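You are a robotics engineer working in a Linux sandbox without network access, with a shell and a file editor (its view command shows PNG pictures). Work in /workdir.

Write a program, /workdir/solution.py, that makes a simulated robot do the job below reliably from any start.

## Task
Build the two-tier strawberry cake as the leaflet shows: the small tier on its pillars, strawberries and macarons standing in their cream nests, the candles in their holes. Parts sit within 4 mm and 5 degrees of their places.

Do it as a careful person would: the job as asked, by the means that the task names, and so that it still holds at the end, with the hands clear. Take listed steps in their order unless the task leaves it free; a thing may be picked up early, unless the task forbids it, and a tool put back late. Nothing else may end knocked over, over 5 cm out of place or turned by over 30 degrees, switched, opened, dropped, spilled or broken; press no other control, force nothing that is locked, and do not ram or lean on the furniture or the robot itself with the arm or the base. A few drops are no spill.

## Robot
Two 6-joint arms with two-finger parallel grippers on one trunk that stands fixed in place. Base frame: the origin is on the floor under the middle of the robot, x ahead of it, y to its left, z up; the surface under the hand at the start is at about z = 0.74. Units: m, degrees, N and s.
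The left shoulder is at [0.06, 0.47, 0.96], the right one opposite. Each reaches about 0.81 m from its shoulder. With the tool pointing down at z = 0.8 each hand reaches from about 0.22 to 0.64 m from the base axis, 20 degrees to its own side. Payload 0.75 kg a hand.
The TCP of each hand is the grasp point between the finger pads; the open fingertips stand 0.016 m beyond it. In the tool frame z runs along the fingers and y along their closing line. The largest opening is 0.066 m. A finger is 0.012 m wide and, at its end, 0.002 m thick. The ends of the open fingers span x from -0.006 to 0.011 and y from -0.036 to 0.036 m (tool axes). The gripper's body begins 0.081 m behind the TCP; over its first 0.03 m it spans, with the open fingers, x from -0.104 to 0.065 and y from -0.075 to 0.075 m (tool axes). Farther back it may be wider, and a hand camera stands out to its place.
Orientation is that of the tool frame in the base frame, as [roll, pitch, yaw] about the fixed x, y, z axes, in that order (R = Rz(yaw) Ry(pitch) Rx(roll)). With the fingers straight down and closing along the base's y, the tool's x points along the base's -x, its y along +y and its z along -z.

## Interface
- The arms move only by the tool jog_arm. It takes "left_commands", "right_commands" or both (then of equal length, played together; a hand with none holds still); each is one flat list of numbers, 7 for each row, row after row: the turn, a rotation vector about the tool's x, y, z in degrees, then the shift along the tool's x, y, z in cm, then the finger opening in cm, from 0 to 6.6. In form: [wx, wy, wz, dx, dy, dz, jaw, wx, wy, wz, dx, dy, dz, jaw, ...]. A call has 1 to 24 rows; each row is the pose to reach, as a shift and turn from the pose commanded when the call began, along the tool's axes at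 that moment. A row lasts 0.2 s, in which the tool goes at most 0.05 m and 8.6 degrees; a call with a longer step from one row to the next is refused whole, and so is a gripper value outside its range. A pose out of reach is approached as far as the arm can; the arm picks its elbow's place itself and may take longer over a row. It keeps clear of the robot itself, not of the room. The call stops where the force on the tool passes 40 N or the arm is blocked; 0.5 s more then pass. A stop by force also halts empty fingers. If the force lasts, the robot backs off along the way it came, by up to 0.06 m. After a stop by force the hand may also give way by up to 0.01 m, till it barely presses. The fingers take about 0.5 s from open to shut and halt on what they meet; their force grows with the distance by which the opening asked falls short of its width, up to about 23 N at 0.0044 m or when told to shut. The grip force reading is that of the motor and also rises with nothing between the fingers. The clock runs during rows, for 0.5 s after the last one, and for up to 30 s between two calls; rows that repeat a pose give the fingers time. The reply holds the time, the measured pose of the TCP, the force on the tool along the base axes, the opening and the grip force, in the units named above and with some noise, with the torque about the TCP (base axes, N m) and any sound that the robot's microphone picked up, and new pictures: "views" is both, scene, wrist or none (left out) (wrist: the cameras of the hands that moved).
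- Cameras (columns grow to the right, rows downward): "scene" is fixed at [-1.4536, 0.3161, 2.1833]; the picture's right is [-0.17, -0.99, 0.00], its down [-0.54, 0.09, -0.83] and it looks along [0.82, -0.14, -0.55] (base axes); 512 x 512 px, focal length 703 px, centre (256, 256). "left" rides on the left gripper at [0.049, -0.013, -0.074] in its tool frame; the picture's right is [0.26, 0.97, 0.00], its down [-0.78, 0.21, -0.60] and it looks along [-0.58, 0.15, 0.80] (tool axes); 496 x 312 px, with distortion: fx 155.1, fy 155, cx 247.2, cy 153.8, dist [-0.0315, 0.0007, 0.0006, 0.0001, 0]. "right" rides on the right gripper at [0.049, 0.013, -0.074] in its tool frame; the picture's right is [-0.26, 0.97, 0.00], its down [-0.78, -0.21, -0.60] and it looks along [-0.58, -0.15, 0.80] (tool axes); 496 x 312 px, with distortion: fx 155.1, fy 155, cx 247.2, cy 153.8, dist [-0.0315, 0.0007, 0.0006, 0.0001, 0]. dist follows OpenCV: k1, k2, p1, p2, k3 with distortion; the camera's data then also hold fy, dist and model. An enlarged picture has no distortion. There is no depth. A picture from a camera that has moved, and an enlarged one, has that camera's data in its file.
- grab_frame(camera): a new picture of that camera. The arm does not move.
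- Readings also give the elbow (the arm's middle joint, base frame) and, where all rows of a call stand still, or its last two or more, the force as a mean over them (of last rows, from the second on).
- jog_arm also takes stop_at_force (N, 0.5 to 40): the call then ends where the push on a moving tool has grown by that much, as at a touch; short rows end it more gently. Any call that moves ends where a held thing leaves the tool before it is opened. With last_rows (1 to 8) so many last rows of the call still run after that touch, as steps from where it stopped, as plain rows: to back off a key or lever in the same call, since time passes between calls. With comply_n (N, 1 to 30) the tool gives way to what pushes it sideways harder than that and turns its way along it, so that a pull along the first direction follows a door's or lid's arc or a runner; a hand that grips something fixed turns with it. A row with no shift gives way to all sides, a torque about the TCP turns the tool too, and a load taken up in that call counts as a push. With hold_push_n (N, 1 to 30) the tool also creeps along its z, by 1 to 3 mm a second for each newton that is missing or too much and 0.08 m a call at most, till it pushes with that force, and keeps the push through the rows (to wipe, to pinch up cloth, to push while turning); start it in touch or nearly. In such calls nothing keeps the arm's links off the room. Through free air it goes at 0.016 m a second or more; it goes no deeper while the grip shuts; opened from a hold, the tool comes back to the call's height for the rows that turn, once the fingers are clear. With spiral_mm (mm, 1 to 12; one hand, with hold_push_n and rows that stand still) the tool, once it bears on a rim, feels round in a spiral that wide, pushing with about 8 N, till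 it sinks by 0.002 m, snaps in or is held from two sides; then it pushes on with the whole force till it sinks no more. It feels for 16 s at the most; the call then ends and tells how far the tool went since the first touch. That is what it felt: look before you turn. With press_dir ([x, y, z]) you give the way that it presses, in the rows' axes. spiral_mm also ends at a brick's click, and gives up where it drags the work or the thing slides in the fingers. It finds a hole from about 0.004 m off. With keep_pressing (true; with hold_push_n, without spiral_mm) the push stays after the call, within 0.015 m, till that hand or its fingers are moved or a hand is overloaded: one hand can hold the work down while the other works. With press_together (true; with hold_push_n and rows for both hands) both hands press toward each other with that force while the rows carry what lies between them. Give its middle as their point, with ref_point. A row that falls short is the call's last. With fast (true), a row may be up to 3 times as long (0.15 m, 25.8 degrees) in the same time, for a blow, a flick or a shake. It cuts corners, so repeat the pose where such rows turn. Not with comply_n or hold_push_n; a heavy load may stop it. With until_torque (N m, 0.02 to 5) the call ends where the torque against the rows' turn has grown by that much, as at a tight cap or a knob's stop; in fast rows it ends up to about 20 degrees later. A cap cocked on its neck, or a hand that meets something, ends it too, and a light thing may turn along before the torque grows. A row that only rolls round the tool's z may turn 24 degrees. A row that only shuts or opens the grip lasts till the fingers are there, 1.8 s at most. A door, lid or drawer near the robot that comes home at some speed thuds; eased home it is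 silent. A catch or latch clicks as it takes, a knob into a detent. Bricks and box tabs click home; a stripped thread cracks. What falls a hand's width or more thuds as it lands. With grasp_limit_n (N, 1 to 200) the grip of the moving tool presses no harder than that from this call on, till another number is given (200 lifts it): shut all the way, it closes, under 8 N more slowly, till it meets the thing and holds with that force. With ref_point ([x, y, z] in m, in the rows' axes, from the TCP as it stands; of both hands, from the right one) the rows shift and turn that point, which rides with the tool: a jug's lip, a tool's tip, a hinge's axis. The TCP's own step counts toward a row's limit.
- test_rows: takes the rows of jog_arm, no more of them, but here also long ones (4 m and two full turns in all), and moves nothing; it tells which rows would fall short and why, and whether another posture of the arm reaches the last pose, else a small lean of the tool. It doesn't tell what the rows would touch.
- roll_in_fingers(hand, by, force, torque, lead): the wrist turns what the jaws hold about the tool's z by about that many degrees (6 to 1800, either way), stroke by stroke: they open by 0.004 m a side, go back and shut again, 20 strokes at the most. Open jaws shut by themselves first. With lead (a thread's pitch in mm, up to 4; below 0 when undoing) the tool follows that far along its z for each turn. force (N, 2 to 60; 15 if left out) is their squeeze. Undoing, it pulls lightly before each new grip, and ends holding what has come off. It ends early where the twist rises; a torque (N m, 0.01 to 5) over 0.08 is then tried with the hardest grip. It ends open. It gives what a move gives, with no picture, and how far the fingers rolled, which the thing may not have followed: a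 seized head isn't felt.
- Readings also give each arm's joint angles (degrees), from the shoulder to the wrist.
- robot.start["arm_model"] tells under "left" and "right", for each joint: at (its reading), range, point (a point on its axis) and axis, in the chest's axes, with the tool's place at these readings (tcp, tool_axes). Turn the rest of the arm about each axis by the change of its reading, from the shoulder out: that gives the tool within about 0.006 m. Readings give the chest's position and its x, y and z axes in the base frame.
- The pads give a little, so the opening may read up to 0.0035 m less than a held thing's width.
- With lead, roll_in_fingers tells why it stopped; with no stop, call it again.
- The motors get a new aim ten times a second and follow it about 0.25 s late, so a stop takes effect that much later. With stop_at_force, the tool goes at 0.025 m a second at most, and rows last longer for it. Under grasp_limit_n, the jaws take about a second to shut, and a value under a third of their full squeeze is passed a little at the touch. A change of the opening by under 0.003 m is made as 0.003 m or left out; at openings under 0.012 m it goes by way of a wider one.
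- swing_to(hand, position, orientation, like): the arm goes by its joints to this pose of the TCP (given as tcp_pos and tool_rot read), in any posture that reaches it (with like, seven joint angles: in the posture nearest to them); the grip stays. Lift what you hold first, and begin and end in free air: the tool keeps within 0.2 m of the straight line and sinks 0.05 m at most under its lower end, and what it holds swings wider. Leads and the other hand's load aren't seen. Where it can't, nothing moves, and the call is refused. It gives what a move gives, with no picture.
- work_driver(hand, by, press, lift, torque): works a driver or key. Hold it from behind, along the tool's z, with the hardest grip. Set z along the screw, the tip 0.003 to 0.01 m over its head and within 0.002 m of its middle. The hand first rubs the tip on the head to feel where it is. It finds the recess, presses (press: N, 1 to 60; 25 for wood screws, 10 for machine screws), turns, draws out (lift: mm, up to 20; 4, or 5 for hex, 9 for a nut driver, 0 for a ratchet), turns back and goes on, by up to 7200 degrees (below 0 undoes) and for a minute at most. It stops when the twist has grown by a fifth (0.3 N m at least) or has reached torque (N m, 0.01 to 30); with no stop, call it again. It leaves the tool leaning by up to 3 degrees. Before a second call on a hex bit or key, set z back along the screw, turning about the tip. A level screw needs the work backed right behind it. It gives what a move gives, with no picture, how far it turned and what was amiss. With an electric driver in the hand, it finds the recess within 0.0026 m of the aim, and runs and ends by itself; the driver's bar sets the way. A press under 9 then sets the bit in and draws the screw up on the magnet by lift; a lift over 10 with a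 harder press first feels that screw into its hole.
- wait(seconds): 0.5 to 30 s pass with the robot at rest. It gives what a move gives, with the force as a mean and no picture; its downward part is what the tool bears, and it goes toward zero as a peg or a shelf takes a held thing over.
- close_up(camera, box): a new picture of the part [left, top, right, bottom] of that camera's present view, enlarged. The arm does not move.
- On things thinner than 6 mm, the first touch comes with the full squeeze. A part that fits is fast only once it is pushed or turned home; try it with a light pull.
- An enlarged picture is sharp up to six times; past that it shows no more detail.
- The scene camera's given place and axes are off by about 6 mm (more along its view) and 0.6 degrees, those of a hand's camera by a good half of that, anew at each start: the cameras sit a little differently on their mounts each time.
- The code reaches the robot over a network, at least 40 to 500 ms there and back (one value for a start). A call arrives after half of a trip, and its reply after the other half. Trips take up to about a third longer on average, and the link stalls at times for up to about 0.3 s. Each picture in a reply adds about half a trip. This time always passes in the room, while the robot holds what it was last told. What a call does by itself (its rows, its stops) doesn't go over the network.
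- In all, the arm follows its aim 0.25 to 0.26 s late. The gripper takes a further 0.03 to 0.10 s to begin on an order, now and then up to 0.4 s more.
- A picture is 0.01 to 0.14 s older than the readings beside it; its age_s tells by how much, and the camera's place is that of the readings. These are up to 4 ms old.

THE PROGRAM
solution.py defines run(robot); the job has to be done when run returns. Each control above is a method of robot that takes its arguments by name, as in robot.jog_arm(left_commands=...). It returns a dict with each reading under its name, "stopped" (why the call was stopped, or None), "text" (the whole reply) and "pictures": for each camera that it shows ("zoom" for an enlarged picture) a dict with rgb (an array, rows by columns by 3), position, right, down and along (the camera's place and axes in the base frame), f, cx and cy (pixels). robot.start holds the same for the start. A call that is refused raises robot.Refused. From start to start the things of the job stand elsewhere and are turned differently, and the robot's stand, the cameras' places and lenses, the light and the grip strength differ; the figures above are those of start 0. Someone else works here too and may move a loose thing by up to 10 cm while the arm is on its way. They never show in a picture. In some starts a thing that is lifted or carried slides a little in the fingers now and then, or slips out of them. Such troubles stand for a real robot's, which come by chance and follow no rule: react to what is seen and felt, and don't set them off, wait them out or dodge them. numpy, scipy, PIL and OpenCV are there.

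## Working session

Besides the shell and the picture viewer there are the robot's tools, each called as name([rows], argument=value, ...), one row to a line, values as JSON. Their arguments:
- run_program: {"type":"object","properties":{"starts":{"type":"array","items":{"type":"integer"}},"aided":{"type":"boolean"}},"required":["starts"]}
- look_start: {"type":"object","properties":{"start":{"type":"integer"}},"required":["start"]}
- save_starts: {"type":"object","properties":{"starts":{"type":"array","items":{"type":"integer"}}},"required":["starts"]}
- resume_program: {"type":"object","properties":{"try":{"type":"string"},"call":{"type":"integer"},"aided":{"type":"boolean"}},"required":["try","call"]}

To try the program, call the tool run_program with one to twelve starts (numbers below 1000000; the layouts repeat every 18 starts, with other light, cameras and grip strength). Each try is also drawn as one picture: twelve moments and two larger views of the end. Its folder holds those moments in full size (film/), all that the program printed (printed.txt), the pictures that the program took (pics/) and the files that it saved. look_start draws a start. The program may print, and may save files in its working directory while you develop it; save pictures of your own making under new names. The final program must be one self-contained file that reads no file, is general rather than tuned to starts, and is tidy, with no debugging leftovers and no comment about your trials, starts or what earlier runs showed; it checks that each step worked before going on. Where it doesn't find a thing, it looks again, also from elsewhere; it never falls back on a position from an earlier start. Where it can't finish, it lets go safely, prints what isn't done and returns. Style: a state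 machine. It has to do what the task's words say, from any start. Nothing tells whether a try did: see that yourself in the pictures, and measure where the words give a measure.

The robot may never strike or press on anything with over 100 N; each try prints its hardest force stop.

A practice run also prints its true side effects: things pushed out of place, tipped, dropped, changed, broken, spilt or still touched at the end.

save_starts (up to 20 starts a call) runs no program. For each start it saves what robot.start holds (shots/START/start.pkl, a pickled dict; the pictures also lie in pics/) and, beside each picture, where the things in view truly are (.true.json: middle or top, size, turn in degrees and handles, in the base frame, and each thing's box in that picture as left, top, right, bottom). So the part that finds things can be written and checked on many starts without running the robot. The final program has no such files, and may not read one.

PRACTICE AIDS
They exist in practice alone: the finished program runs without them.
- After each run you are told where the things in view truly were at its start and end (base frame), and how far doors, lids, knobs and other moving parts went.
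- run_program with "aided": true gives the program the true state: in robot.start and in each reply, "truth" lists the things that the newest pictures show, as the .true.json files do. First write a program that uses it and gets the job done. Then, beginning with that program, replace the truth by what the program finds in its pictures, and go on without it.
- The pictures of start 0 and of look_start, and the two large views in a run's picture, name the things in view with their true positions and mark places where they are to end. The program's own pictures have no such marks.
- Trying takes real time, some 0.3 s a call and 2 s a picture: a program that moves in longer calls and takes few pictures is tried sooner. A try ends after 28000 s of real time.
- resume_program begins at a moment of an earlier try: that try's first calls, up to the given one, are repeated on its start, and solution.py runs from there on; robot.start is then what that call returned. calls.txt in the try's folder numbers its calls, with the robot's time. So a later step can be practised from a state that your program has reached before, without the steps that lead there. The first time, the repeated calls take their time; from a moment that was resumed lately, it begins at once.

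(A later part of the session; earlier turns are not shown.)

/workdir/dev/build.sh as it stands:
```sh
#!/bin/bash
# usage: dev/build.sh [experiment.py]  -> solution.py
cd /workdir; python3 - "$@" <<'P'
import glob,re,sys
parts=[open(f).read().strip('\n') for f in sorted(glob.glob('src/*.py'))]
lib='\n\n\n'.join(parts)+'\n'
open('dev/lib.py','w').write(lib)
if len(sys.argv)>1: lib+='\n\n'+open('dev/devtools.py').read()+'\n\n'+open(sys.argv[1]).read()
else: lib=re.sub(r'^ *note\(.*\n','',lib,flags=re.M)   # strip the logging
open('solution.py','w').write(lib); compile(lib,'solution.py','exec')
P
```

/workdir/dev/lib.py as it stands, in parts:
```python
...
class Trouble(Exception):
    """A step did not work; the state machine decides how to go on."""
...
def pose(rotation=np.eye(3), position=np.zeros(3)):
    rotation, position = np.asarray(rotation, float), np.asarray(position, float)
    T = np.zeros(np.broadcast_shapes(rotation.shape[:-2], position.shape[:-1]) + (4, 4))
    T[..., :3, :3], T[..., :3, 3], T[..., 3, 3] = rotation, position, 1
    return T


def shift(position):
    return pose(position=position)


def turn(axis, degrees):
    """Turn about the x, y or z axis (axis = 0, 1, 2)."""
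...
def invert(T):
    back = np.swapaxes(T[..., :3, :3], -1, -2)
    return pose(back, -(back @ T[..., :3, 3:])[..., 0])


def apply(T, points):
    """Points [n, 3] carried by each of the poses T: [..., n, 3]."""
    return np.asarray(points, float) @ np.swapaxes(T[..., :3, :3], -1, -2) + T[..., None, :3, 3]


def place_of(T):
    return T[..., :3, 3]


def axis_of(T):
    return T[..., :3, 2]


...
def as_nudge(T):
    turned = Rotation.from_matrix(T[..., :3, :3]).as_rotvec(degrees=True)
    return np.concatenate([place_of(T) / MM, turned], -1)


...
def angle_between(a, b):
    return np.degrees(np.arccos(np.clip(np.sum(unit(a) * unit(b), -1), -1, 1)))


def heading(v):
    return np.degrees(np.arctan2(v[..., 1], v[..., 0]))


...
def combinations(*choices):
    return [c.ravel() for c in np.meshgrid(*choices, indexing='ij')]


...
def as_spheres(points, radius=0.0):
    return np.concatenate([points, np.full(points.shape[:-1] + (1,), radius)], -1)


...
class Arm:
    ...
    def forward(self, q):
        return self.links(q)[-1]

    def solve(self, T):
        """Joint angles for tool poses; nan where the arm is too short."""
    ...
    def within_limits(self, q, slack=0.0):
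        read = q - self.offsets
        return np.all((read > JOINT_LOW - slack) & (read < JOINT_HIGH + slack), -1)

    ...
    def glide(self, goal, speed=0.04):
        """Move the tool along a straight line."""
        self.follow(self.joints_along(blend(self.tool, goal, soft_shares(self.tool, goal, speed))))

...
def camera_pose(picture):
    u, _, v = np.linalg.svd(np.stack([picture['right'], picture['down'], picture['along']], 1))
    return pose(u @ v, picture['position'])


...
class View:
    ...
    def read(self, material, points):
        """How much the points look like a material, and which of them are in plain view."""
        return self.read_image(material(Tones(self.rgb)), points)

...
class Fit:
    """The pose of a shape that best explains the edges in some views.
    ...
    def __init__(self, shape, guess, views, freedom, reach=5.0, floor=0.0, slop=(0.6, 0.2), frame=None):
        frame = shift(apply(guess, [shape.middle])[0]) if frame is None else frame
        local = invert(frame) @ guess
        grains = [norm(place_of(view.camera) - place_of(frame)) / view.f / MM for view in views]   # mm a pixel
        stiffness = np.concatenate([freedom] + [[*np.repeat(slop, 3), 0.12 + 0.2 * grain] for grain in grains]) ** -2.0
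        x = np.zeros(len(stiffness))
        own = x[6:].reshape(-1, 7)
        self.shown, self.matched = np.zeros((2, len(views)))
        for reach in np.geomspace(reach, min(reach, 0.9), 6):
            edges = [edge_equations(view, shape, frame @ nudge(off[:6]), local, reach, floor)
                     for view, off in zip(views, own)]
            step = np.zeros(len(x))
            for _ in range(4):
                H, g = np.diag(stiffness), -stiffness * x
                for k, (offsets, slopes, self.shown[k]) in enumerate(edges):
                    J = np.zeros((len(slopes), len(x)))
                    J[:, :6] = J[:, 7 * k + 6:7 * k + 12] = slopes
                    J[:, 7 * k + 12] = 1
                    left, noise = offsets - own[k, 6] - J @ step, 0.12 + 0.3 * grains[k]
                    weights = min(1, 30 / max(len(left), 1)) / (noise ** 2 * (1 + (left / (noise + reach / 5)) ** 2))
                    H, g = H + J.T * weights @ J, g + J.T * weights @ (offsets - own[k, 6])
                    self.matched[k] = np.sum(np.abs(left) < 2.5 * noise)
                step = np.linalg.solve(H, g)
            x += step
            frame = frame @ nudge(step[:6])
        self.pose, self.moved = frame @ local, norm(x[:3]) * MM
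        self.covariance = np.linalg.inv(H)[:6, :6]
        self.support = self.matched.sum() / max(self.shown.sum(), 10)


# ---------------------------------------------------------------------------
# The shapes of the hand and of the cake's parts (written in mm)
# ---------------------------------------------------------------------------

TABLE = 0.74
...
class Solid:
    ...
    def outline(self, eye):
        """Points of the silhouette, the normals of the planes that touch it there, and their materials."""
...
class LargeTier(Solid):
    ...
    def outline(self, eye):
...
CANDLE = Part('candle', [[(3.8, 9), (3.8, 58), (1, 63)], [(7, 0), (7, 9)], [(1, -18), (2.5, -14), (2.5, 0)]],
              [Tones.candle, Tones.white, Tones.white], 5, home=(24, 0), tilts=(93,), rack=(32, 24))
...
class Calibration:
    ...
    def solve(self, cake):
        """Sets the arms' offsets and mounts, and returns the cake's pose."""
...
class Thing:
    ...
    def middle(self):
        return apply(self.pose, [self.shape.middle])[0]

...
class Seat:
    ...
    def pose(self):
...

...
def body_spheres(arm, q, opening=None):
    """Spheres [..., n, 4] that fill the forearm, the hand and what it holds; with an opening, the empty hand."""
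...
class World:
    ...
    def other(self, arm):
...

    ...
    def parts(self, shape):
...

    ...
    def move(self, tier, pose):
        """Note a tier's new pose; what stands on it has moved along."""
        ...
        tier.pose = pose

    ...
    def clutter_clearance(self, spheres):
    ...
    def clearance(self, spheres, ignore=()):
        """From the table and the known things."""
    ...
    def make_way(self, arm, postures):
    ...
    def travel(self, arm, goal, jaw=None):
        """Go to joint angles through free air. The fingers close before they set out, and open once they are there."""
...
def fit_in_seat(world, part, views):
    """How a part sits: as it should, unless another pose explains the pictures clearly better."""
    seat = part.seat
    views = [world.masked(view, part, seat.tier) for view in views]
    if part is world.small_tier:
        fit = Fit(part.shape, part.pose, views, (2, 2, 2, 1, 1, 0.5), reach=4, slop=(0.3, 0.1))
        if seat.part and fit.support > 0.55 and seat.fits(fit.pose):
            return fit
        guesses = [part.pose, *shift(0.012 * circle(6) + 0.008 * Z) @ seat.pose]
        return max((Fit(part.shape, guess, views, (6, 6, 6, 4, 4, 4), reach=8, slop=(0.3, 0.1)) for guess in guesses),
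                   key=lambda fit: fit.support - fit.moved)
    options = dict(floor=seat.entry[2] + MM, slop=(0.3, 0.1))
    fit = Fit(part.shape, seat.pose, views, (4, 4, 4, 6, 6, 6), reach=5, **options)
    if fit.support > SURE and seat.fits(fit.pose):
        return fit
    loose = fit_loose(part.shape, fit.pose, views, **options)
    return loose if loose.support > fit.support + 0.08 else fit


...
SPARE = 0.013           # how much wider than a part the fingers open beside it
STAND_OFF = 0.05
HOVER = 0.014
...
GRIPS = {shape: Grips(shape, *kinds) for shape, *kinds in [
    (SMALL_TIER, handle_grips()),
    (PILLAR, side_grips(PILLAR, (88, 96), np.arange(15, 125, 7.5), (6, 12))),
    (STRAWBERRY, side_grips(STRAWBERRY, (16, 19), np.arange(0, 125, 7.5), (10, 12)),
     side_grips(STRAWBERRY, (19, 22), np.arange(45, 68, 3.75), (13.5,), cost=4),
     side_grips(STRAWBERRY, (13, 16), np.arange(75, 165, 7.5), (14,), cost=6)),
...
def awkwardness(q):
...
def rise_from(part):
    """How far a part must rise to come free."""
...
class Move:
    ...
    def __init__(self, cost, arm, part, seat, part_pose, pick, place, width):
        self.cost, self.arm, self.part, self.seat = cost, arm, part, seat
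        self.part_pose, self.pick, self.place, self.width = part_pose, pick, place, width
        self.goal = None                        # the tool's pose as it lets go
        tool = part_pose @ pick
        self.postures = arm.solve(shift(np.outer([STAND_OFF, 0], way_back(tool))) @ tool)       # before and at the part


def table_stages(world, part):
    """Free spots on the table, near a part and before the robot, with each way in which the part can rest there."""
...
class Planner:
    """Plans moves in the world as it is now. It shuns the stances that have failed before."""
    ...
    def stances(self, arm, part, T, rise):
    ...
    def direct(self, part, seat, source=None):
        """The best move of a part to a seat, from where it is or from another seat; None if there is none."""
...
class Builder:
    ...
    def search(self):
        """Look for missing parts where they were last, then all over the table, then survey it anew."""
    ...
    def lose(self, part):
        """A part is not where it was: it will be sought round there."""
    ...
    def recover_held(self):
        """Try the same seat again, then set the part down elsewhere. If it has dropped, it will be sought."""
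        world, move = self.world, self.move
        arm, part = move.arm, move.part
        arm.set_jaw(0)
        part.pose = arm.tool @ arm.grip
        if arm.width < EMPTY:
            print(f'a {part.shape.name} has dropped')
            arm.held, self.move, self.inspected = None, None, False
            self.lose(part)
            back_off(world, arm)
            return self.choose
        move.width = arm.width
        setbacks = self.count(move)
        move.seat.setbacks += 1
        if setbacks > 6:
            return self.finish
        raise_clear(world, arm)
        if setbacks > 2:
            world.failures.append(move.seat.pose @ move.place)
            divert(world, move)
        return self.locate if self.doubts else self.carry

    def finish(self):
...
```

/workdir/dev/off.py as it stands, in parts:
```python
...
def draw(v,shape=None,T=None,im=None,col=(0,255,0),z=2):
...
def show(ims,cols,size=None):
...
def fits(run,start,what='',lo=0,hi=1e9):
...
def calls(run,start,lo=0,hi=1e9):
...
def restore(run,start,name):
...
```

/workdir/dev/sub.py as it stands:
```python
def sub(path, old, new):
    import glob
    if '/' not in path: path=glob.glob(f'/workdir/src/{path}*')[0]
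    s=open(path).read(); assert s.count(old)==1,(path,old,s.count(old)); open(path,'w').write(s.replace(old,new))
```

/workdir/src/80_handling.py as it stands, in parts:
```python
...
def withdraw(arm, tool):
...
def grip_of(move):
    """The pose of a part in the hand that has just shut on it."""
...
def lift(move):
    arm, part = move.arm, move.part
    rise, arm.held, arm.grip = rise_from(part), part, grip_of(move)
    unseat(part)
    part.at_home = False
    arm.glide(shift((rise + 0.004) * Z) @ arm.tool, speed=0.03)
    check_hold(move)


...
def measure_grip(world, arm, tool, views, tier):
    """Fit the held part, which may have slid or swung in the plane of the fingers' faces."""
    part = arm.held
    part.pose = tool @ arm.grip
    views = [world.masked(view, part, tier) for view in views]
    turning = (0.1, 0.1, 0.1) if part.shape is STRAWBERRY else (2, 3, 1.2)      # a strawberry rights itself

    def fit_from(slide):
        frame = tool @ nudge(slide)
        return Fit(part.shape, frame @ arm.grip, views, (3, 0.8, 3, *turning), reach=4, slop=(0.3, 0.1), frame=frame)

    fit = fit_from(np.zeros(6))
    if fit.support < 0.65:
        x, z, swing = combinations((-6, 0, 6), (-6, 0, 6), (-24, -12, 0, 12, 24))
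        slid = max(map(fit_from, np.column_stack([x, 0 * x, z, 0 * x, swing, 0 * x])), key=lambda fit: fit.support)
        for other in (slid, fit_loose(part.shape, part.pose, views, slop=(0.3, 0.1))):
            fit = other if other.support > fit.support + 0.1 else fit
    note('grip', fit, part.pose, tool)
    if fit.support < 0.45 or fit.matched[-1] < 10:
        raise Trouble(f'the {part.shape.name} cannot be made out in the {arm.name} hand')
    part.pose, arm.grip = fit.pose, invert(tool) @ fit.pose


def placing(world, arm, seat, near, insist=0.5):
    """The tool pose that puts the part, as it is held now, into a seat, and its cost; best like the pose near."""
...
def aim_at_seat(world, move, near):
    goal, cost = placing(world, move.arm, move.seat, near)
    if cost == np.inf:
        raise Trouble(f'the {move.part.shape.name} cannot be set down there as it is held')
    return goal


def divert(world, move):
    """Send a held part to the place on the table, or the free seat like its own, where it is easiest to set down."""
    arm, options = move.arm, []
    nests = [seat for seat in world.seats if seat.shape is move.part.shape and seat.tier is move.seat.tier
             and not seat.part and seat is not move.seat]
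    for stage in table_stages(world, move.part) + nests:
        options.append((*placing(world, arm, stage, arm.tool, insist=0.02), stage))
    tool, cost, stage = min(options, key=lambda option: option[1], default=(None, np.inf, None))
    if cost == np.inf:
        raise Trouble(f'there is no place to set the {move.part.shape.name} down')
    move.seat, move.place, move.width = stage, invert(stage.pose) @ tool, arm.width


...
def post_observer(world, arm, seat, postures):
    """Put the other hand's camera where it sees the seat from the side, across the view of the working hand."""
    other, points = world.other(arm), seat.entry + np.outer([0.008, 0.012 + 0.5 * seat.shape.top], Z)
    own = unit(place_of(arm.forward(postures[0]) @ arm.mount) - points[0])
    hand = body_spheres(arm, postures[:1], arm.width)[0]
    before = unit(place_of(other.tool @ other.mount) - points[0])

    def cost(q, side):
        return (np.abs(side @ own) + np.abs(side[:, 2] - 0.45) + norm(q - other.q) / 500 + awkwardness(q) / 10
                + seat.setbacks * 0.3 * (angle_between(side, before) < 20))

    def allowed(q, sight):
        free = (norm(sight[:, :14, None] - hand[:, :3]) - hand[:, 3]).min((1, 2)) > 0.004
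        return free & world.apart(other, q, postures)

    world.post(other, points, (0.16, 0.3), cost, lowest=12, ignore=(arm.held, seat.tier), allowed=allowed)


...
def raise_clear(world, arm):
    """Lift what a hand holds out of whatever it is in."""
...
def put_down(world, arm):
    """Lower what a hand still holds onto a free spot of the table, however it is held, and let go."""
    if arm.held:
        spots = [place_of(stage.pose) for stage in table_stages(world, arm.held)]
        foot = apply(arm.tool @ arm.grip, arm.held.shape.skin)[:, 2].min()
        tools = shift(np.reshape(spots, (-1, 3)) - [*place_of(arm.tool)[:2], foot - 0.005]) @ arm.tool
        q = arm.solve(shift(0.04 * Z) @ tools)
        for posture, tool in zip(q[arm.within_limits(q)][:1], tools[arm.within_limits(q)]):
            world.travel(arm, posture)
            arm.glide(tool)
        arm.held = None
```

View /workdir/dev/m.png

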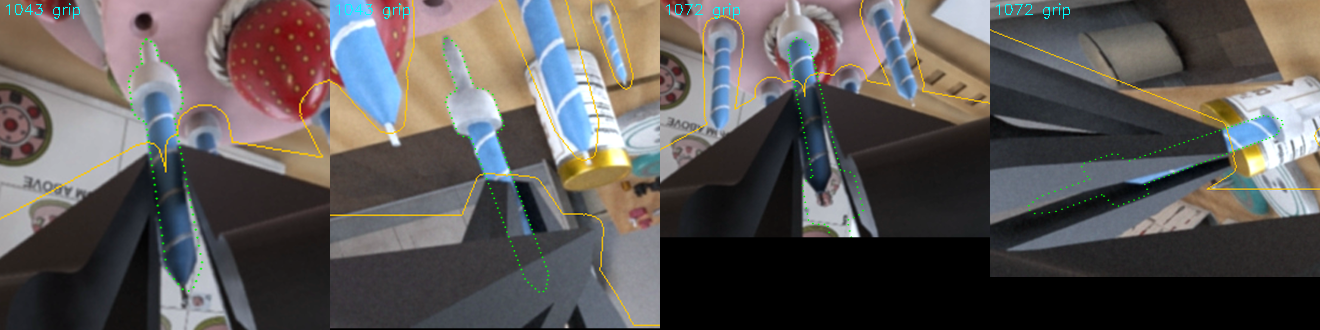

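```bash
cd /workdir/dev; cat > t1.py <<'P'
from off import *
k,n,sh,T,vs,g=fits(57,191,'grip',1072,1072)[0]
f=Fit(sh,g,vs,(3,3,3,2,3,2),reach=4,slop=(.3,.1)); print('plain',f.support,f.shown,f.matched,as_nudge(invert(g)@f.pose))
f2=Fit(sh,T,vs,(3,3,3,2,3,2),reach=4,slop=(.3,.1)); print('flip',f2.support,f2.shown,f2.matched)
show([draw(v,sh,f.pose,z=1.4) for v in vs],2)
P
timeout 200 python3 t1.py; cd ..; dev/p.sh 181 0 x | grep -v "^ \[" | grep -B3 -A9 "!! " | cut -c1-150 | head -30
```

```text
plain 0.6727272727272727 [44. 66.] [35. 39.] [ 0.21 -0.3  -1.61  1.19  0.1   0.24]
flip 0.86 [21. 29.] [19. 24.]
>locate [926] t1710
>examine [940] t1730
MOVE [950] t1781 strawberry left c8.0 (443,85,754) -> (340,80,740) tilt 6/9 STAGE
   !! 961 jog_arm stopped in row 8 (left hand): the held thing left the tool; the commanded pose is now the measured one []
TROUBLE [961] carry a move ended early: stopped in row 8 (left hand): the held thing left the tool; the commanded pose is now the measured one ['carry
>recover [961] t1842
>recover_held [961] t1842
>search [964] t1848
>examine [975] t1866
MOVE [983] t1888 strawberry right c3.8 (389,86,754) -> (511,-60,927) tilt 35/74
TROUBLE [1040] insert the strawberry could not be lined up with its seat ['insert', 'line_up']
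>recover [1040] t1984
>recover_held [1040] t1984
```

View /workdir/dev/m.png

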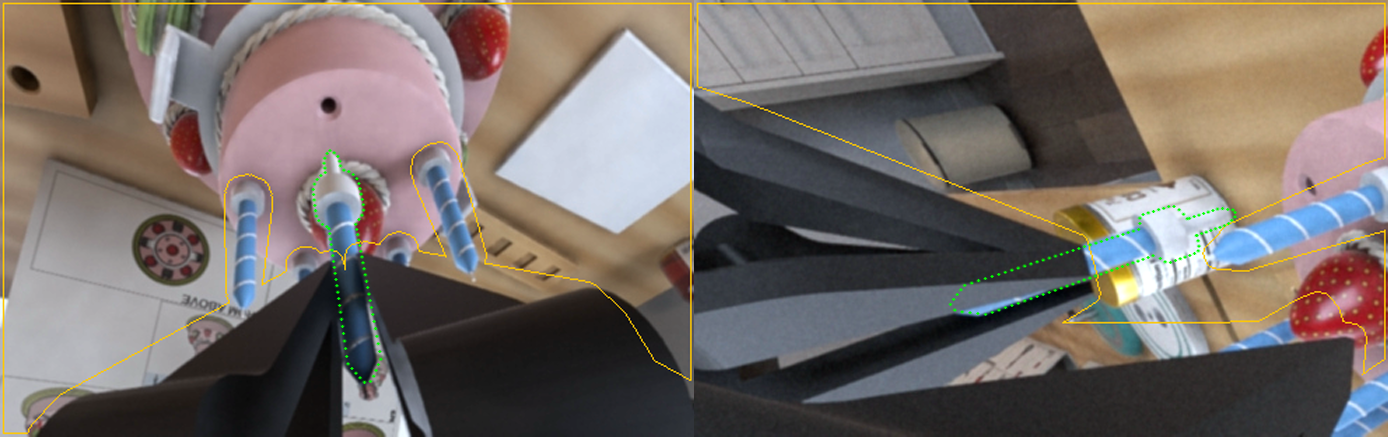

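```bash
cd /workdir/dev; cat > t2.py <<'P'
from off import *
import json
d='/workdir/runs/056_start181'
calls_=[l.split() for l in open(d+'/calls.txt') if l[0].isdigit()]
cu=[(int(c[0]),float(c[1])) for c in calls_ if c[3]=='close_up']
pics=sorted(int(os.path.basename(f).split('_')[0]) for f in glob.glob(d+'/pics/*_zoom.json'))
print(len(cu),len(pics))
def mount(s):
    return pose(np.array([[.26*s,.97,0],[-.78,.21*s,-.6],[-.58,.15*s,.8]]).T,[.049,-.013*s,-.074])
ims=[]
for (n,t),p in zip(cu,pics):
    if 1590<t<2040:
        j=json.load(open(f'{d}/pics/{p:03d}_zoom.json')); C=camera_pose(j)
        if C[2,3]<.97:
            T=[C@invert(mount(s)) for s in (1,-1)]
            print(n,p,t,*[f'{np.round(place_of(x)*1000)} tilt {angle_between(axis_of(x),-Z):.0f} hd {heading(axis_of(x)):.0f} xz {x[2,0]:.1f}|' for x in T])
P
timeout 100 python3 t2.py
```

```text
592 592
868 929 1602.6 [ 308. -398.  818.] tilt 2 hd 67 xz -0.0| [ 308. -398.  818.] tilt 2 hd 67 xz -0.0|
888 950 1652.2 [ 288. -128.  818.] tilt 29 hd -84 xz -0.5| [ 289. -128.  818.] tilt 29 hd -84 xz -0.4|
890 952 1656.1 [ 311. -316.  818.] tilt 24 hd 89 xz 0.4| [ 312. -316.  818.] tilt 24 hd 89 xz 0.4|
943 1006 1777.0 [ 290. -128.  814.] tilt 38 hd -85 xz 0.6| [ 290. -128.  814.] tilt 38 hd -85 xz 0.5|
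945 1008 1781.1 [ 316. -335.  812.] tilt 45 hd 91 xz 0.6| [ 316. -335.  812.] tilt 45 hd 91 xz 0.7|
991 1055 1881.8 [ 290. -127.  812.] tilt 37 hd -85 xz 0.6| [ 290. -127.  812.] tilt 37 hd -85 xz 0.5|
993 1057 1885.7 [ 307. -307.  820.] tilt 3 hd 70 xz 0.0| [ 307. -307.  820.] tilt 3 hd 70 xz 0.0|
1044 1109 2001.8 [ 299. -137.  818.] tilt 37 hd -87 xz -0.6| [ 300. -137.  818.] tilt 37 hd -87 xz -0.5|
1046 1111 2005.4 [ 311. -315.  819.] tilt 9 hd 86 xz -0.2| [ 311. -315.  819.] tilt 9 hd 86 xz -0.2|
```

```bash
cd /workdir; grep -h -A3 "HAUL.*small tier.*seat" runs/05[3-7]*/dbg.txt | grep -E "HAUL|!!" | sed -e 's/\[[0-9]*\] t[0-9]* small tier//' | cut -c1-140 | head -50; grep -l "carry_tier a move" runs/*/dbg.txt
```

```text
HAUL  c2.7 (353,-205,-76°) (353,-205,-76°) (513,30,-91°) (513,30,-91°) seat [('left', 30), ('right', 45)]
HAUL  c2.7 (316,-230,-70°) (316,-230,-70°) (480,-53,-88°) (480,-53,-88°) seat [('left', 30), ('right', 38)]
HAUL  c5.5 (326,-251,-80°) (326,-251,-80°) (295,140,-96°) (295,140,-96°) seat [('left', 37), ('right', 8)]
HAUL  c4.8 (294,139,-95°) (294,139,-95°) (425,-95,-79°) (425,-95,-79°) seat [('left', 45), ('right', 8)]
HAUL  c2.7 (361,-233,-71°) (361,-233,-71°) (524,38,-91°) (524,38,-91°) seat [('left', 38), ('right', 45)]
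HAUL  c2.9 (291,-221,-90°) (291,-221,-90°) (524,38,-91°) (524,38,-91°) seat [('left', 38), ('right', 30)]
HAUL  c3.3 (308,-197,-93°) (308,-197,-93°) (497,-52,-93°) (497,-52,-93°) seat [('left', 30), ('right', 30)]
HAUL  c2.5 (323,-209,-88°) (323,-209,-88°) (507,-49,-88°) (507,-49,-88°) seat [('left', 30), ('right', 22)]
HAUL  c2.5 (330,-254,-68°) (330,-254,-68°) (519,-33,-86°) (519,-33,-86°) seat [('left', 38), ('right', 45)]
HAUL  c2.4 (310,-196,-93°) (310,-196,-93°) (512,-40,-93°) (512,-40,-93°) seat [('left', 37), ('right', 30)]
HAUL  c3.5 (279,-212,-92°) (279,-212,-92°) (496,-76,-91°) (496,-76,-91°) seat [('left', 38), ('right', 0)]
HAUL  c4.7 (311,-242,-83°) (311,-242,-83°) (295,140,-100°) (295,140,-100°) seat [('left', 37), ('right', 8)]
HAUL  c3.7 (296,142,-100°) (296,142,-100°) (466,-61,-85°) (466,-61,-85°) seat [('left', 30), ('right', 7)]
HAUL  c2.2 (339,-200,-85°) (339,-200,-85°) (506,17,-85°) (506,17,-85°) seat [('left', 38), ('right', 30)]
HAUL  c2.6 (295,-225,-85°) (295,-225,-85°) (510,-55,-85°) (510,-55,-85°) seat [('left', 38), ('right', 22)]
HAUL  c2.7 (294,-220,-87°) (294,-220,-87°) (499,-31,-87°) (499,-31,-87°) seat [('left', 38), ('right', 30)]
HAUL  c4.0 (329,-273,-85°) (329,-273,-85°) (511,-59,-85°) (511,-59,-85°) seat [('left', 45), ('right', 38)]
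HAUL  c3.1 (282,-225,-85°) (282,-225,-85°) (511,-59,-85°) (511,-59,-85°) seat [('left', 30), ('right', 30)]
HAUL  c4.7 (323,-241,-79°) (323,-241,-79°) (446,-6,-93°) (446,-6,-93°) seat [('left', 30), ('right', 38)]
HAUL  c3.0 (312,-221,-88°) (312,-221,-88°) (481,-53,-88°) (481,-53,-88°) seat [('left', 30), ('right', 30)]
HAUL  c3.6 (326,-222,-71°) (326,-222,-71°) (524,-32,-86°) (524,-32,-86°) seat [('left', 30), ('right', 45)]
HAUL  c2.6 (355,-199,-66°) (355,-199,-66°) (460,57,-82°) (460,57,-82°) seat [('left', 30), ('right', 45)]
HAUL  c2.5 (296,-223,-89°) (296,-223,-89°) (490,-46,-88°) (490,-46,-88°) seat [('left', 38), ('right', 30)]
HAUL  c5.0 (326,-245,-86°) (326,-245,-86°) (295,120,-100°) (295,120,-100°) seat [('left', 37), ('right', 15)]
HAUL  c4.4 (295,121,-101°) (295,121,-101°) (465,-62,-85°) (465,-62,-85°) seat [('left', 30), ('right', 22)]
HAUL  c5.6 (335,-272,-88°) (335,-272,-88°) (511,-59,-83°) (511,-59,-83°) seat [('left', 53), ('right', 45)]
HAUL  c4.5 (322,-239,-78°) (322,-239,-78°) (446,-7,-93°) (446,-7,-93°) seat [('left', 30), ('right', 37)]
HAUL  c2.9 (295,-218,-89°) (295,-218,-89°) (480,-54,-89°) (480,-54,-89°) seat [('left', 30), ('right', 38)]
HAUL  c2.5 (293,-209,-91°) (293,-209,-91°) (496,-77,-91°) (496,-77,-91°) seat [('left', 37), ('right', 30)]
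HAUL  c2.7 (309,-214,-83°) (309,-214,-83°) (510,-59,-84°) (510,-59,-84°) seat [('left', 30), ('right', 22)]
HAUL  c2.4 (335,-168,-85°) (335,-168,-85°) (510,-59,-84°) (510,-59,-84°) seat [('left', 30), ('right', 23)]
HAUL  c2.6 (296,-214,-88°) (296,-214,-88°) (482,-53,-88°) (482,-53,-88°) seat [('left', 37), ('right', 30)]
HAUL  c3.0 (325,-228,-76°) (325,-228,-76°) (497,-75,-91°) (497,-75,-91°) seat [('left', 30), ('right', 45)]
HAUL  c3.0 (306,-201,-90°) (306,-201,-90°) (486,-46,-89°) (486,-46,-89°) seat [('left', 23), ('right', 30)]
HAUL  c6.0 (324,-211,-86°) (324,-211,-86°) (295,140,-100°) (295,140,-100°) seat [('left', 22), ('right', 8)]
HAUL  c3.6 (296,145,-100°) (296,145,-100°) (465,-62,-83°) (465,-62,-83°) seat [('left', 30), ('right', 7)]
HAUL  c2.4 (339,-201,-83°) (339,-201,-83°) (496,17,-82°) (496,17,-82°) seat [('left', 37), ('right', 30)]
HAUL  c5.9 (291,-257,-83°) (291,-257,-83°) (295,140,-96°) (295,140,-96°) seat [('left', 30), ('right', 23)]
HAUL  c3.2 (294,141,-95°) (294,141,-95°) (425,-93,-78°) (425,-93,-78°) seat [('left', 37), ('right', 23)]
HAUL  c2.6 (310,-205,-86°) (310,-205,-86°) (511,-45,-86°) (511,-45,-86°) seat [('left', 38), ('right', 22)]
HAUL  c2.5 (297,-229,-86°) (297,-229,-86°) (499,-31,-87°) (499,-31,-87°) seat [('left', 38), ('right', 22)]
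runs/045_start6/dbg.txt
runs/047_start6/dbg.txt
runs/051_start6/dbg.txt
```

```bash
cd /workdir/dev; grep -h -B1 "cannot be made out in" ../runs/05[57]*/dbg.txt | grep -v "^--" | cut -c1-110; grep -l "cannot be made out in" ../runs/05[57]*/dbg.txt; cat > t1.py <<'P'
from off import *
import re
ims=[]
for d in sorted(glob.glob('/workdir/runs/05[57]*')):
    for l in open(d+'/dbg.txt'):
        if 'cannot be made out in' in l:
            n=int(re.search(r'\[(\d+)\]',l)[1]); run,st=re.search(r'(\d+)_start(\d+)',d).groups()
            for k,n,sh,T,vs,g in fits(int(run),st,'grip',n,n):
                for v in vs: ims.append(draw(v,sh,T,z=.9))
show(ims,4)
P
timeout 400 python3 t1.py
```

```text
 [629] grip sup 0.69 [29  6] [22  2] [ 0.   0.2  0.3  2.5 -0.7 -0.2]
TROUBLE [629] insert the macaron cannot be made out in the left hand ['insert', 'line_up', 'measure_grip']
 [449] grip sup 0.89 [57  6] [50  6] [-0.7 -0.3  0.7 -0.   0.   0. ]
TROUBLE [449] insert the strawberry cannot be made out in the left hand ['insert', 'line_up', 'measure_grip']
 [622] grip sup 0.79 [33  0] [26  0] [-0.8  0.   0.5  1.4 -0.9  0.4]
TROUBLE [622] insert the macaron cannot be made out in the left hand ['insert', 'line_up', 'measure_grip']
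 [704] grip sup 0.79 [32 10] [25  8] [-0.6 -0.1  0.5 -1.7  0.1  0.4]
TROUBLE [704] insert the macaron cannot be made out in the right hand ['insert', 'line_up', 'measure_grip']
../runs/055_start37/dbg.txt
../runs/057_start181/dbg.txt
../runs/057_start190/dbg.txt
```

View /workdir/dev/m.png

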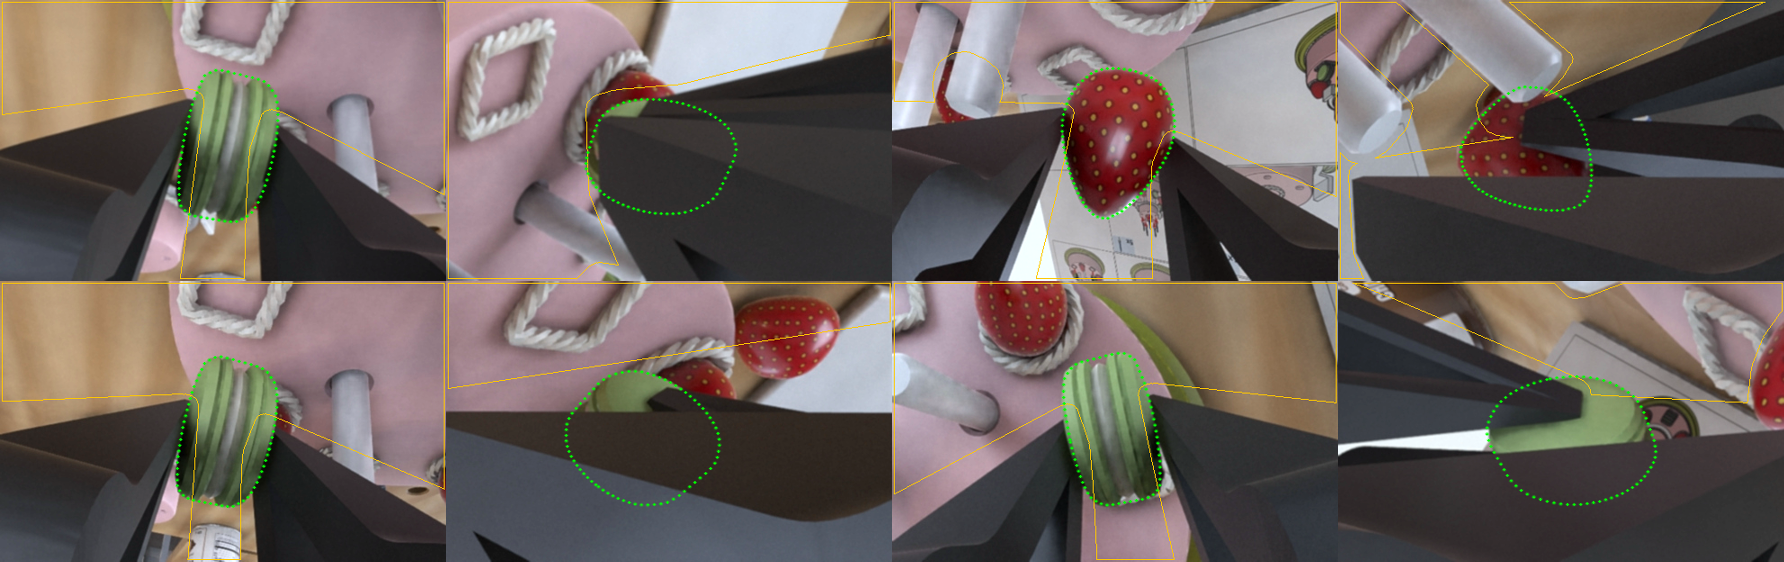

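```bash
cd /workdir/dev; cat > ed_tmp.py <<'P'
from sub import sub
sub('30', """        self.support = self.matched.sum() / max(self.shown.sum(), 10)
""", """        self.support = self.matched.sum() / max(self.shown.sum(), 10)

    def beats(self, other, margin):
        \"\"\"Whether it explains the pictures clearly better, and not just by hiding most of its outline.\"\"\"
        return self.support > other.support + margin and self.matched.sum() > 0.9 * other.matched.sum()
""")
sub('65', "return loose if loose.support > fit.support + 0.08 else fit", "return loose if loose.beats(fit, 0.08) else fit")
sub('80', "fit = other if other.support > fit.support + 0.1 else fit", "fit = other if other.beats(fit, 0.1) else fit")
sub('80', """    other, points = world.other(arm), seat.entry + np.outer([0.008, 0.012 + 0.5 * seat.shape.top], Z)
""", """    other, points = world.other(arm), seat.entry + np.outer([0.008, max(0.012 + seat.shape.top / 2, 0.045)], Z)
""")
sub('80', """    rise, arm.held, arm.grip = rise_from(part), part, grip_of(move)
""", """    rise, move.grip = rise_from(part), grip_of(move)
    arm.held, arm.grip = part, move.grip
""")
sub('70', """        self.goal = None                        # the tool's pose as it lets go
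""", """        self.grip = None                        # the part's pose in the hand as it was taken
        self.goal = None                        # the tool's pose as it lets go
""")
sub('80', """    \"\"\"Send a held part to the place on the table, or the free seat like its own, where it is easiest to set down.\"\"\"
""", """    \"\"\"Send a held part to the place on the table, or the free seat like its own, where it is easiest to set down.

    Returns whether there is such a place.
    \"\"\"
""")
sub('80', """    if cost == np.inf:
        raise Trouble(f'there is no place to set the {move.part.shape.name} down')
    move.seat, move.place, move.width = stage, invert(stage.pose) @ tool, arm.width
""", """    if cost < np.inf:
        move.seat, move.place = stage, invert(stage.pose) @ tool
    return cost < np.inf
""")
sub('90', """        if setbacks > 6:
            return self.finish
        raise_clear(world, arm)
        if setbacks > 2:
            world.failures.append(move.seat.pose @ move.place)
            divert(world, move)
        return self.locate if self.doubts else self.carry
""", """        if setbacks > 8:
            return self.finish
        raise_clear(world, arm)
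        if setbacks > 5:
            return self.abandon
        if setbacks > 2:
            world.failures.append(move.seat.pose @ move.place)
        diverted = setbacks > 2 and divert(world, move)
        if not diverted and placing(world, arm, move.seat, arm.tool)[1] == np.inf:
            arm.grip = move.grip                # a measurement that rules the seat out is repeated from another side
        return self.locate if self.doubts else self.carry

    def abandon(self):
        \"\"\"Put the held part on the table anyhow, to take it anew.\"\"\"
        arm, part = self.move.arm, self.move.part
        put_down(self.world, arm)
        self.move = None
        self.lose(part)
        return self.choose
""")
sub('80', """    if arm.held:
        spots = [place_of(stage.pose) for stage in table_stages(world, arm.held)]
        foot = apply(arm.tool @ arm.grip, arm.held.shape.skin)[:, 2].min()
        tools = shift(np.reshape(spots, (-1, 3)) - [*place_of(arm.tool)[:2], foot - 0.005]) @ arm.tool
        q = arm.solve(shift(0.04 * Z) @ tools)
        for posture, tool in zip(q[arm.within_limits(q)][:1], tools[arm.within_limits(q)]):
            world.travel(arm, posture)
            arm.glide(tool)
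        arm.held = None
""", """    if not arm.held:
        return
    spots = np.unique([place_of(stage.pose)[:2] for stage in table_stages(world, arm.held)], axis=0)
    spot, yaw, tilt, roll = combinations(range(len(spots)), np.arange(0, 360, 30), np.arange(0, 80, 15),
                                         np.arange(0, 360, 30))
    tools = turn(2, yaw) @ turn(1, 180 - tilt) @ turn(2, roll)
    skins = apply(tools @ arm.grip, arm.held.shape.skin)
    tools = shift(np.column_stack([spots[spot] - skins.mean(1)[:, :2], TABLE + 0.004 - skins[..., 2].min(1)])) @ tools
    q = arm.solve(shift(np.outer([0.04, 0], Z))[:, None] @ tools)
    tools, q = tools[arm.within_limits(q).all(0)], q[:, arm.within_limits(q).all(0)]
    hands = body_spheres(arm, q[1], arm.width + SPARE)
    room = np.minimum(world.clearance(hands), world.clutter_clearance(hands))
    costs = np.where(room > 0.003, skins_height(tools, arm) + awkwardness(q).max(0) / 200, np.inf)
    if not np.isfinite(costs).any():
        raise Trouble(f'there is no place to put the {arm.held.shape.name} down')
    world.make_way(arm, q[:, np.argmin(costs)])
    world.travel(arm, q[0, np.argmin(costs)])
    arm.glide(tools[np.argmin(costs)], speed=0.03)
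    arm.held.pose, arm.held = arm.tool @ arm.grip, None
    withdraw(arm, arm.tool)
""")
P
python3 ed_tmp.py; rm ed_tmp.py; grep -n "def put_down" -A26 ../src/80_handling.py | head -5
```

```text
247:def put_down(world, arm):
248-    """Lower what a hand still holds onto a free spot of the table, however it is held, and let go."""
249-    if not arm.held:
250-        return
251-    spots = np.unique([place_of(stage.pose)[:2] for stage in table_stages(world, arm.held)], axis=0)
```

```bash
cd /workdir; python3 - <<'P'
f='src/80_handling.py'; s=open(f).read(); i=s.index('def put_down')
s=s[:i]+'''def put_down(world, arm):
    """Lay what a hand holds on a free spot of the table, as flat as the hand can, and let go."""
    part = arm.held
    if not part:
        return
    spots = np.unique(np.reshape([[*place_of(stage.pose)[:2], TABLE + 0.004] for stage in table_stages(world, part)],
                                 (-1, 3)), axis=0)
    spot, yaw, tilt, roll = combinations(range(len(spots)), range(0, 360, 30), range(0, 80, 15), range(0, 360, 30))
    tools = turn(2, yaw) @ turn(1, 180 - tilt) @ turn(2, roll)
    skins = apply(tools @ arm.grip, part.shape.skin)
    heights = skins[..., 2].mean(1) - skins[..., 2].min(1)
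    tools = shift(spots[spot] + np.outer(heights, Z) - skins.mean(1)) @ tools
    q = arm.solve(shift(np.outer([STAND_OFF, 0], Z))[:, None] @ tools)
    good = np.flatnonzero(arm.within_limits(q).all(0) & (np.abs(q[0] - q[1]).max(1) < 45))
    hands = body_spheres(arm, q[1, good], arm.width + SPARE)
    good = good[np.minimum(world.clearance(hands), world.clutter_clearance(hands)) > 0.004]
    if not len(good):
        raise Trouble(f'there is no place to put the {part.shape.name} down')
    best = good[np.argmin(heights[good] / 0.005 + awkwardness(q[:, good]).max(0))]
    world.make_way(arm, q[:, best])
    world.travel(arm, q[0, best])
    arm.glide(tools[best], speed=0.03)
    part.pose, arm.held = arm.tool @ arm.grip, None
    withdraw(arm, tools[best])
'''
open(f,'w').write(s)
P
cat > dev/e1.py <<'P'
MOST_TROUBLES=30
RESUME=lambda rb: restore('/workdir/runs/057_start191/cp_1053.pkl')
_lu=line_up; N=[0]
def line_up(world,move):
    N[0]+=1
    if N[0]<=6: raise Trouble('test')
    _lu(world,move)
P
dev/build.sh dev/e1.py; ls runs/057_start191/cp_10*; grep -n "^105[23] " runs/057_start191/calls.txt; cd dev; cat > t1.py <<'P'
from off import *
b=restore(57,191,'1053'); w=b.world
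pl=Planner(w); seat=[s for s in b.steps[5] if not s.part][0]; part=[p for p in w.parts(CANDLE) if not p.seat][0]
m=pl.direct(part,seat); arm=m.arm; arm.held=part; arm.grip=invert(m.pick); arm.width=.0062; arm.jaw=0
class Stop(Exception): pass
def tr(a,q,*k): 
    T=a.forward(q); print('travel',a.name,q,place_of(T),angle_between(axis_of(T),-Z),angle_between(axis_of(T@arm.grip),Z)); 
    if a is arm: raise Stop
w.travel=tr
t=time.time()
try: put_down(w,arm)
except Stop: print(time.time()-t)
P
timeout 200 python3 t1.py
```

```text
runs/057_start191/cp_1009.pkl
runs/057_start191/cp_1021.pkl
runs/057_start191/cp_1053.pkl
1052:1052 2305.7 s close_up
1053:1053 2306.0 s close_up
travel right [13.34 40.22 89.14 29.07 87.09 32.09] [ 0.4  -0.29  0.82] 45.00000000000001 67.50000000000001
1.5453271865844727
```

resume_program(try="057_start191", call=1053, aided=true)

```text
start 191: the program ran to its end; ended at 2943 s after 287 calls; force stops 0; side effects: none; picture: runs/058_start191/film.png
truly, at the start (base frame, m): large cake tier middle [0.53, -0.061, 0.781], turned -90.0 degrees; small cake tier middle [0.373, -0.321, 0.774], turned 73.0 degrees; cake pillar middle [0.602, -0.249, 0.798], turned -78.0 degrees; cake pillar middle [0.613, -0.3, 0.798], turned -78.0 degrees; cake pillar middle [0.623, -0.351, 0.798], turned -78.0 degrees; cake pillar middle [0.634, -0.402, 0.798], turned -78.0 degrees; birthday candle middle [0.548, -0.246, 0.788], turned -78.0 degrees; birthday candle middle [0.558, -0.291, 0.788], turned -78.0 degrees; birthday candle middle [0.567, -0.336, 0.788], turned -78.0 degrees; birthday candle middle [0.576, -0.381, 0.788], turned -78.0 degrees; hulled strawberry middle [0.319, 0.036, 0.759], turned 71.0 degrees; hulled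 strawberry middle [0.698, 0.211, 0.759], turned -111.0 degrees; hulled strawberry middle [0.325, -0.088, 0.759], turned -177.0 degrees; hulled strawberry middle [0.472, 0.076, 0.754], turned -7.0 degrees; hulled strawberry middle [0.399, 0.405, 0.759], turned -145.0 degrees; pistachio macaron middle [0.612, 0.307, 0.764], turned -14.0 degrees
truly, at the end (base frame, m): large cake tier middle [0.503, -0.078, 0.781], turned -92.0 degrees; small cake tier middle [0.503, -0.078, 0.892], turned -92.0 degrees; cake pillar middle [0.474, -0.047, 0.818], turned -49.0 degrees; cake pillar middle [0.472, -0.107, 0.818], turned -59.0 degrees; birthday candle middle [0.517, -0.038, 0.942], turned -36.0 degrees; birthday candle middle [0.545, -0.079, 0.942], turned -68.0 degrees; birthday candle middle [0.47, -0.053, 0.942], turned -60.0 degrees; birthday candle middle [0.515, -0.119, 0.942], turned -52.0 degrees; birthday candle middle [0.286, -0.178, 0.746], turned -31.0 degrees; hulled strawberry middle [0.441, -0.136, 0.835], turned 42.0 degrees; hulled strawberry middle [0.444, -0.016, 0.835], turned -126.0 degrees; hulled strawberry middle [0.561, -0.14, 0.835], turned 165.0 degrees; hulled strawberry middle [0.502, -0.077, 0.939], turned 74.0 degrees; hulled strawberry middle [0.565, -0.02, 0.835], turned 3.0 degrees; pistachio macaron middle [0.5, -0.166, 0.834], turned 178.0 degrees; pistachio macaron middle [0.592, -0.08, 0.834], turned 89.0 degrees
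insert: test
insert: test
insert: test
insert: test
insert: test
insert: test
no way to set a candle into its seat
no way to set a candle into its seat
no way to set a candle into its seat
no way to set a candle into its seat
Not done: 1 x candle, the last look over the cake
```

```bash
cd /workdir; cp dev/final_a.py solution.py; dev/p.sh 191 0 'found|grip' | grep -v "^>recover" | cut -c1-150 | head -60
```

```text
><lambda> [1053] t2306
MOVE [1053] t2306 candle right c0.1 (580,-424,788) -> (463,-100,919) tilt 22/22
TROUBLE [1067] insert test ['insert', 'line_up']
TROUBLE [1069] insert test ['insert', 'line_up']
TROUBLE [1071] insert test ['insert', 'line_up']
TROUBLE [1073] insert test ['insert', 'line_up']
TROUBLE [1076] insert test ['insert', 'line_up']
TROUBLE [1079] insert test ['insert', 'line_up']
>abandon [1080] t2383
>search [1086] t2402
 [1102] found candle (280,-176,746) tilt 93 err 6
>examine [1102] t2438
 [1109] found candle (279,-177,745) tilt 93 err 6
>survey [1109] t2463
 [1161] found candle (280,-177,746) tilt 93 err 299
>locate [1161] t2545
 [1174] seat again sup 0.85 [62 57 60] [53 49 51] [-0.7  0.2 -0.7 -0.4  0.5  0.3]
>examine [1174] t2575
 [1184] found candle (280,-176,745) tilt 93 err 6
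>survey [1184] t2608
 [1240] found candle (280,-177,745) tilt 93 err 300
>locate [1240] t2704
 [1252] seat again sup 0.78 [57 68 59] [41 50 52] [-0.6  0.2 -0.  -0.3  0.5  0.2]
>examine [1252] t2732
 [1260] found candle (280,-177,745) tilt 93 err 6
>survey [1260] t2760
 [1316] found candle (280,-177,745) tilt 93 err 300
>locate [1316] t2860
 [1329] seat again sup 0.84 [56 69 49] [51 52 44] [-0.6  0.1  0.  -0.5  0.6 -0.1]
>examine [1329] t2891
 [1338] found candle (280,-176,745) tilt 93 err 6
>finish [1338] t2923
   TRUE [-0.  0. -2.] 0 0.0 | [-0.5  0.3  1. ] 0 | [-0.2  0.2  0.9] 0 | [-0.1 -1.   0.4] 0 | [ 0.4 -0.3 -0. ] 0 | [ 0.3  0.4 -0. ] 0 | [-0.3  0.6 -0. 
real 500 cpu 130 sim 2943.0 {'jog_arm': array([153. , 310.3]), 'close_up': array([134. ,  62.3])}
```

```bash
cd /workdir/dev; cat > t1.py <<'P'
from off import *
b=restore(58,191,'1109'); w=b.world
pl=Planner(w); seat=[s for s in b.steps[5] if not s.part][0]; part=[p for p in w.parts(CANDLE) if not p.seat][0]
print(part.middle,axis_of(part.pose),part.measured)
G=GRIPS[CANDLE]; tilt=np.round(angle_between(axis_of(G.tool),-Z),1)
for arm in w.arms:
    a,_=pl.stances(arm,part,seat.pose,seat.depth+HOVER); c,_=pl.stances(arm,part,part.pose,rise_from(part))
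    print(arm.name,'place',{float(t):round(float(a[tilt==t].min()),1) for t in np.unique(tilt) if a[tilt==t].min()<99})
    print(arm.name,'pick ',{float(t):round(float(c[tilt==t].min()),1) for t in np.unique(tilt) if c[tilt==t].min()<99})
print(w.clutter_clearance(as_spheres(part.middle[None])))
P
timeout 200 python3 t1.py
```

```text
[ 0.28 -0.18  0.75] [ 0.5   0.87 -0.06] True
left place {45.0: 0.0, 52.5: 0.1, 60.0: 0.5, 67.5: 0.6, 75.0: 0.7, 82.5: 0.9, 90.0: 1.1, 97.5: 1.2, 105.0: 1.6, 112.5: 8.6, 120.0: 9.9}
left pick  {}
right place {15.0: 0.2, 22.5: 0.2, 30.0: 0.2, 37.5: 0.2, 45.0: 0.1, 52.5: 0.3, 60.0: 0.4, 67.5: 0.5, 75.0: 0.6, 82.5: 0.7, 90.0: 0.8, 97.5: 0.9, 105.0: 1.1, 112.5: 3.8, 120.0: 9.6}
right pick  {}
0.08927579332606317
```

```bash
cd /workdir; python3 - <<'P'
import glob,re,collections
C=collections.Counter(); N=collections.Counter()
for f in sorted(glob.glob('runs/0[345]*/dbg.txt')):
    last=None
    for l in open(f):
        if l.startswith(('MOVE','HAUL')):
            m=re.search(r'(pillar|strawberry|macaron|candle|small tier|large tier)',l); last=m[1]+(' carry' if ' seat ' in l else ''); N[last]+=1
        if l.startswith('TROUBLE') and ('left the tool' in l or 'slipped' in l or 'swung' in l):
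            C[last]+=1
            if last not in('small tier',): print(f[5:-8],last,l[8:75].strip())
print(C,N)
P
```

```text
045_start6 small tier carry [820] carry_tier a move ended early: stopped in row 19 (right hand)
045_start6 small tier carry [823] return_tier a move ended early: stopped in row 11 (left hand)
047_start6 small tier carry [819] carry_tier a move ended early: stopped in row 19 (right hand)
049_start6 small tier carry [890] return_tier a move ended early: stopped in row 14 (right hand
051_start6 small tier carry [821] carry_tier a move ended early: stopped in row 3 (right hand):
051_start6 small tier carry [822] return_tier the small tier has slipped in the right hand ['re
052_start6 small tier carry [838] return_tier a move ended early: stopped in row 12 (right hand
054_start13 strawberry [972] grasp a move ended early: stopped in row 8 (right hand): the
057_start181 strawberry [961] carry a move ended early: stopped in row 8 (left hand): the h
057_start193 strawberry [931] insert a move ended early: stopped in row 5 (left hand): the
Counter({'small tier': 12, 'small tier carry': 7, 'strawberry': 3}) Counter({'macaron': 220, 'strawberry': 215, 'candle': 186, 'pillar': 158, 'small tier carry': 69, 'large tier': 61, 'small tier': 61})
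```

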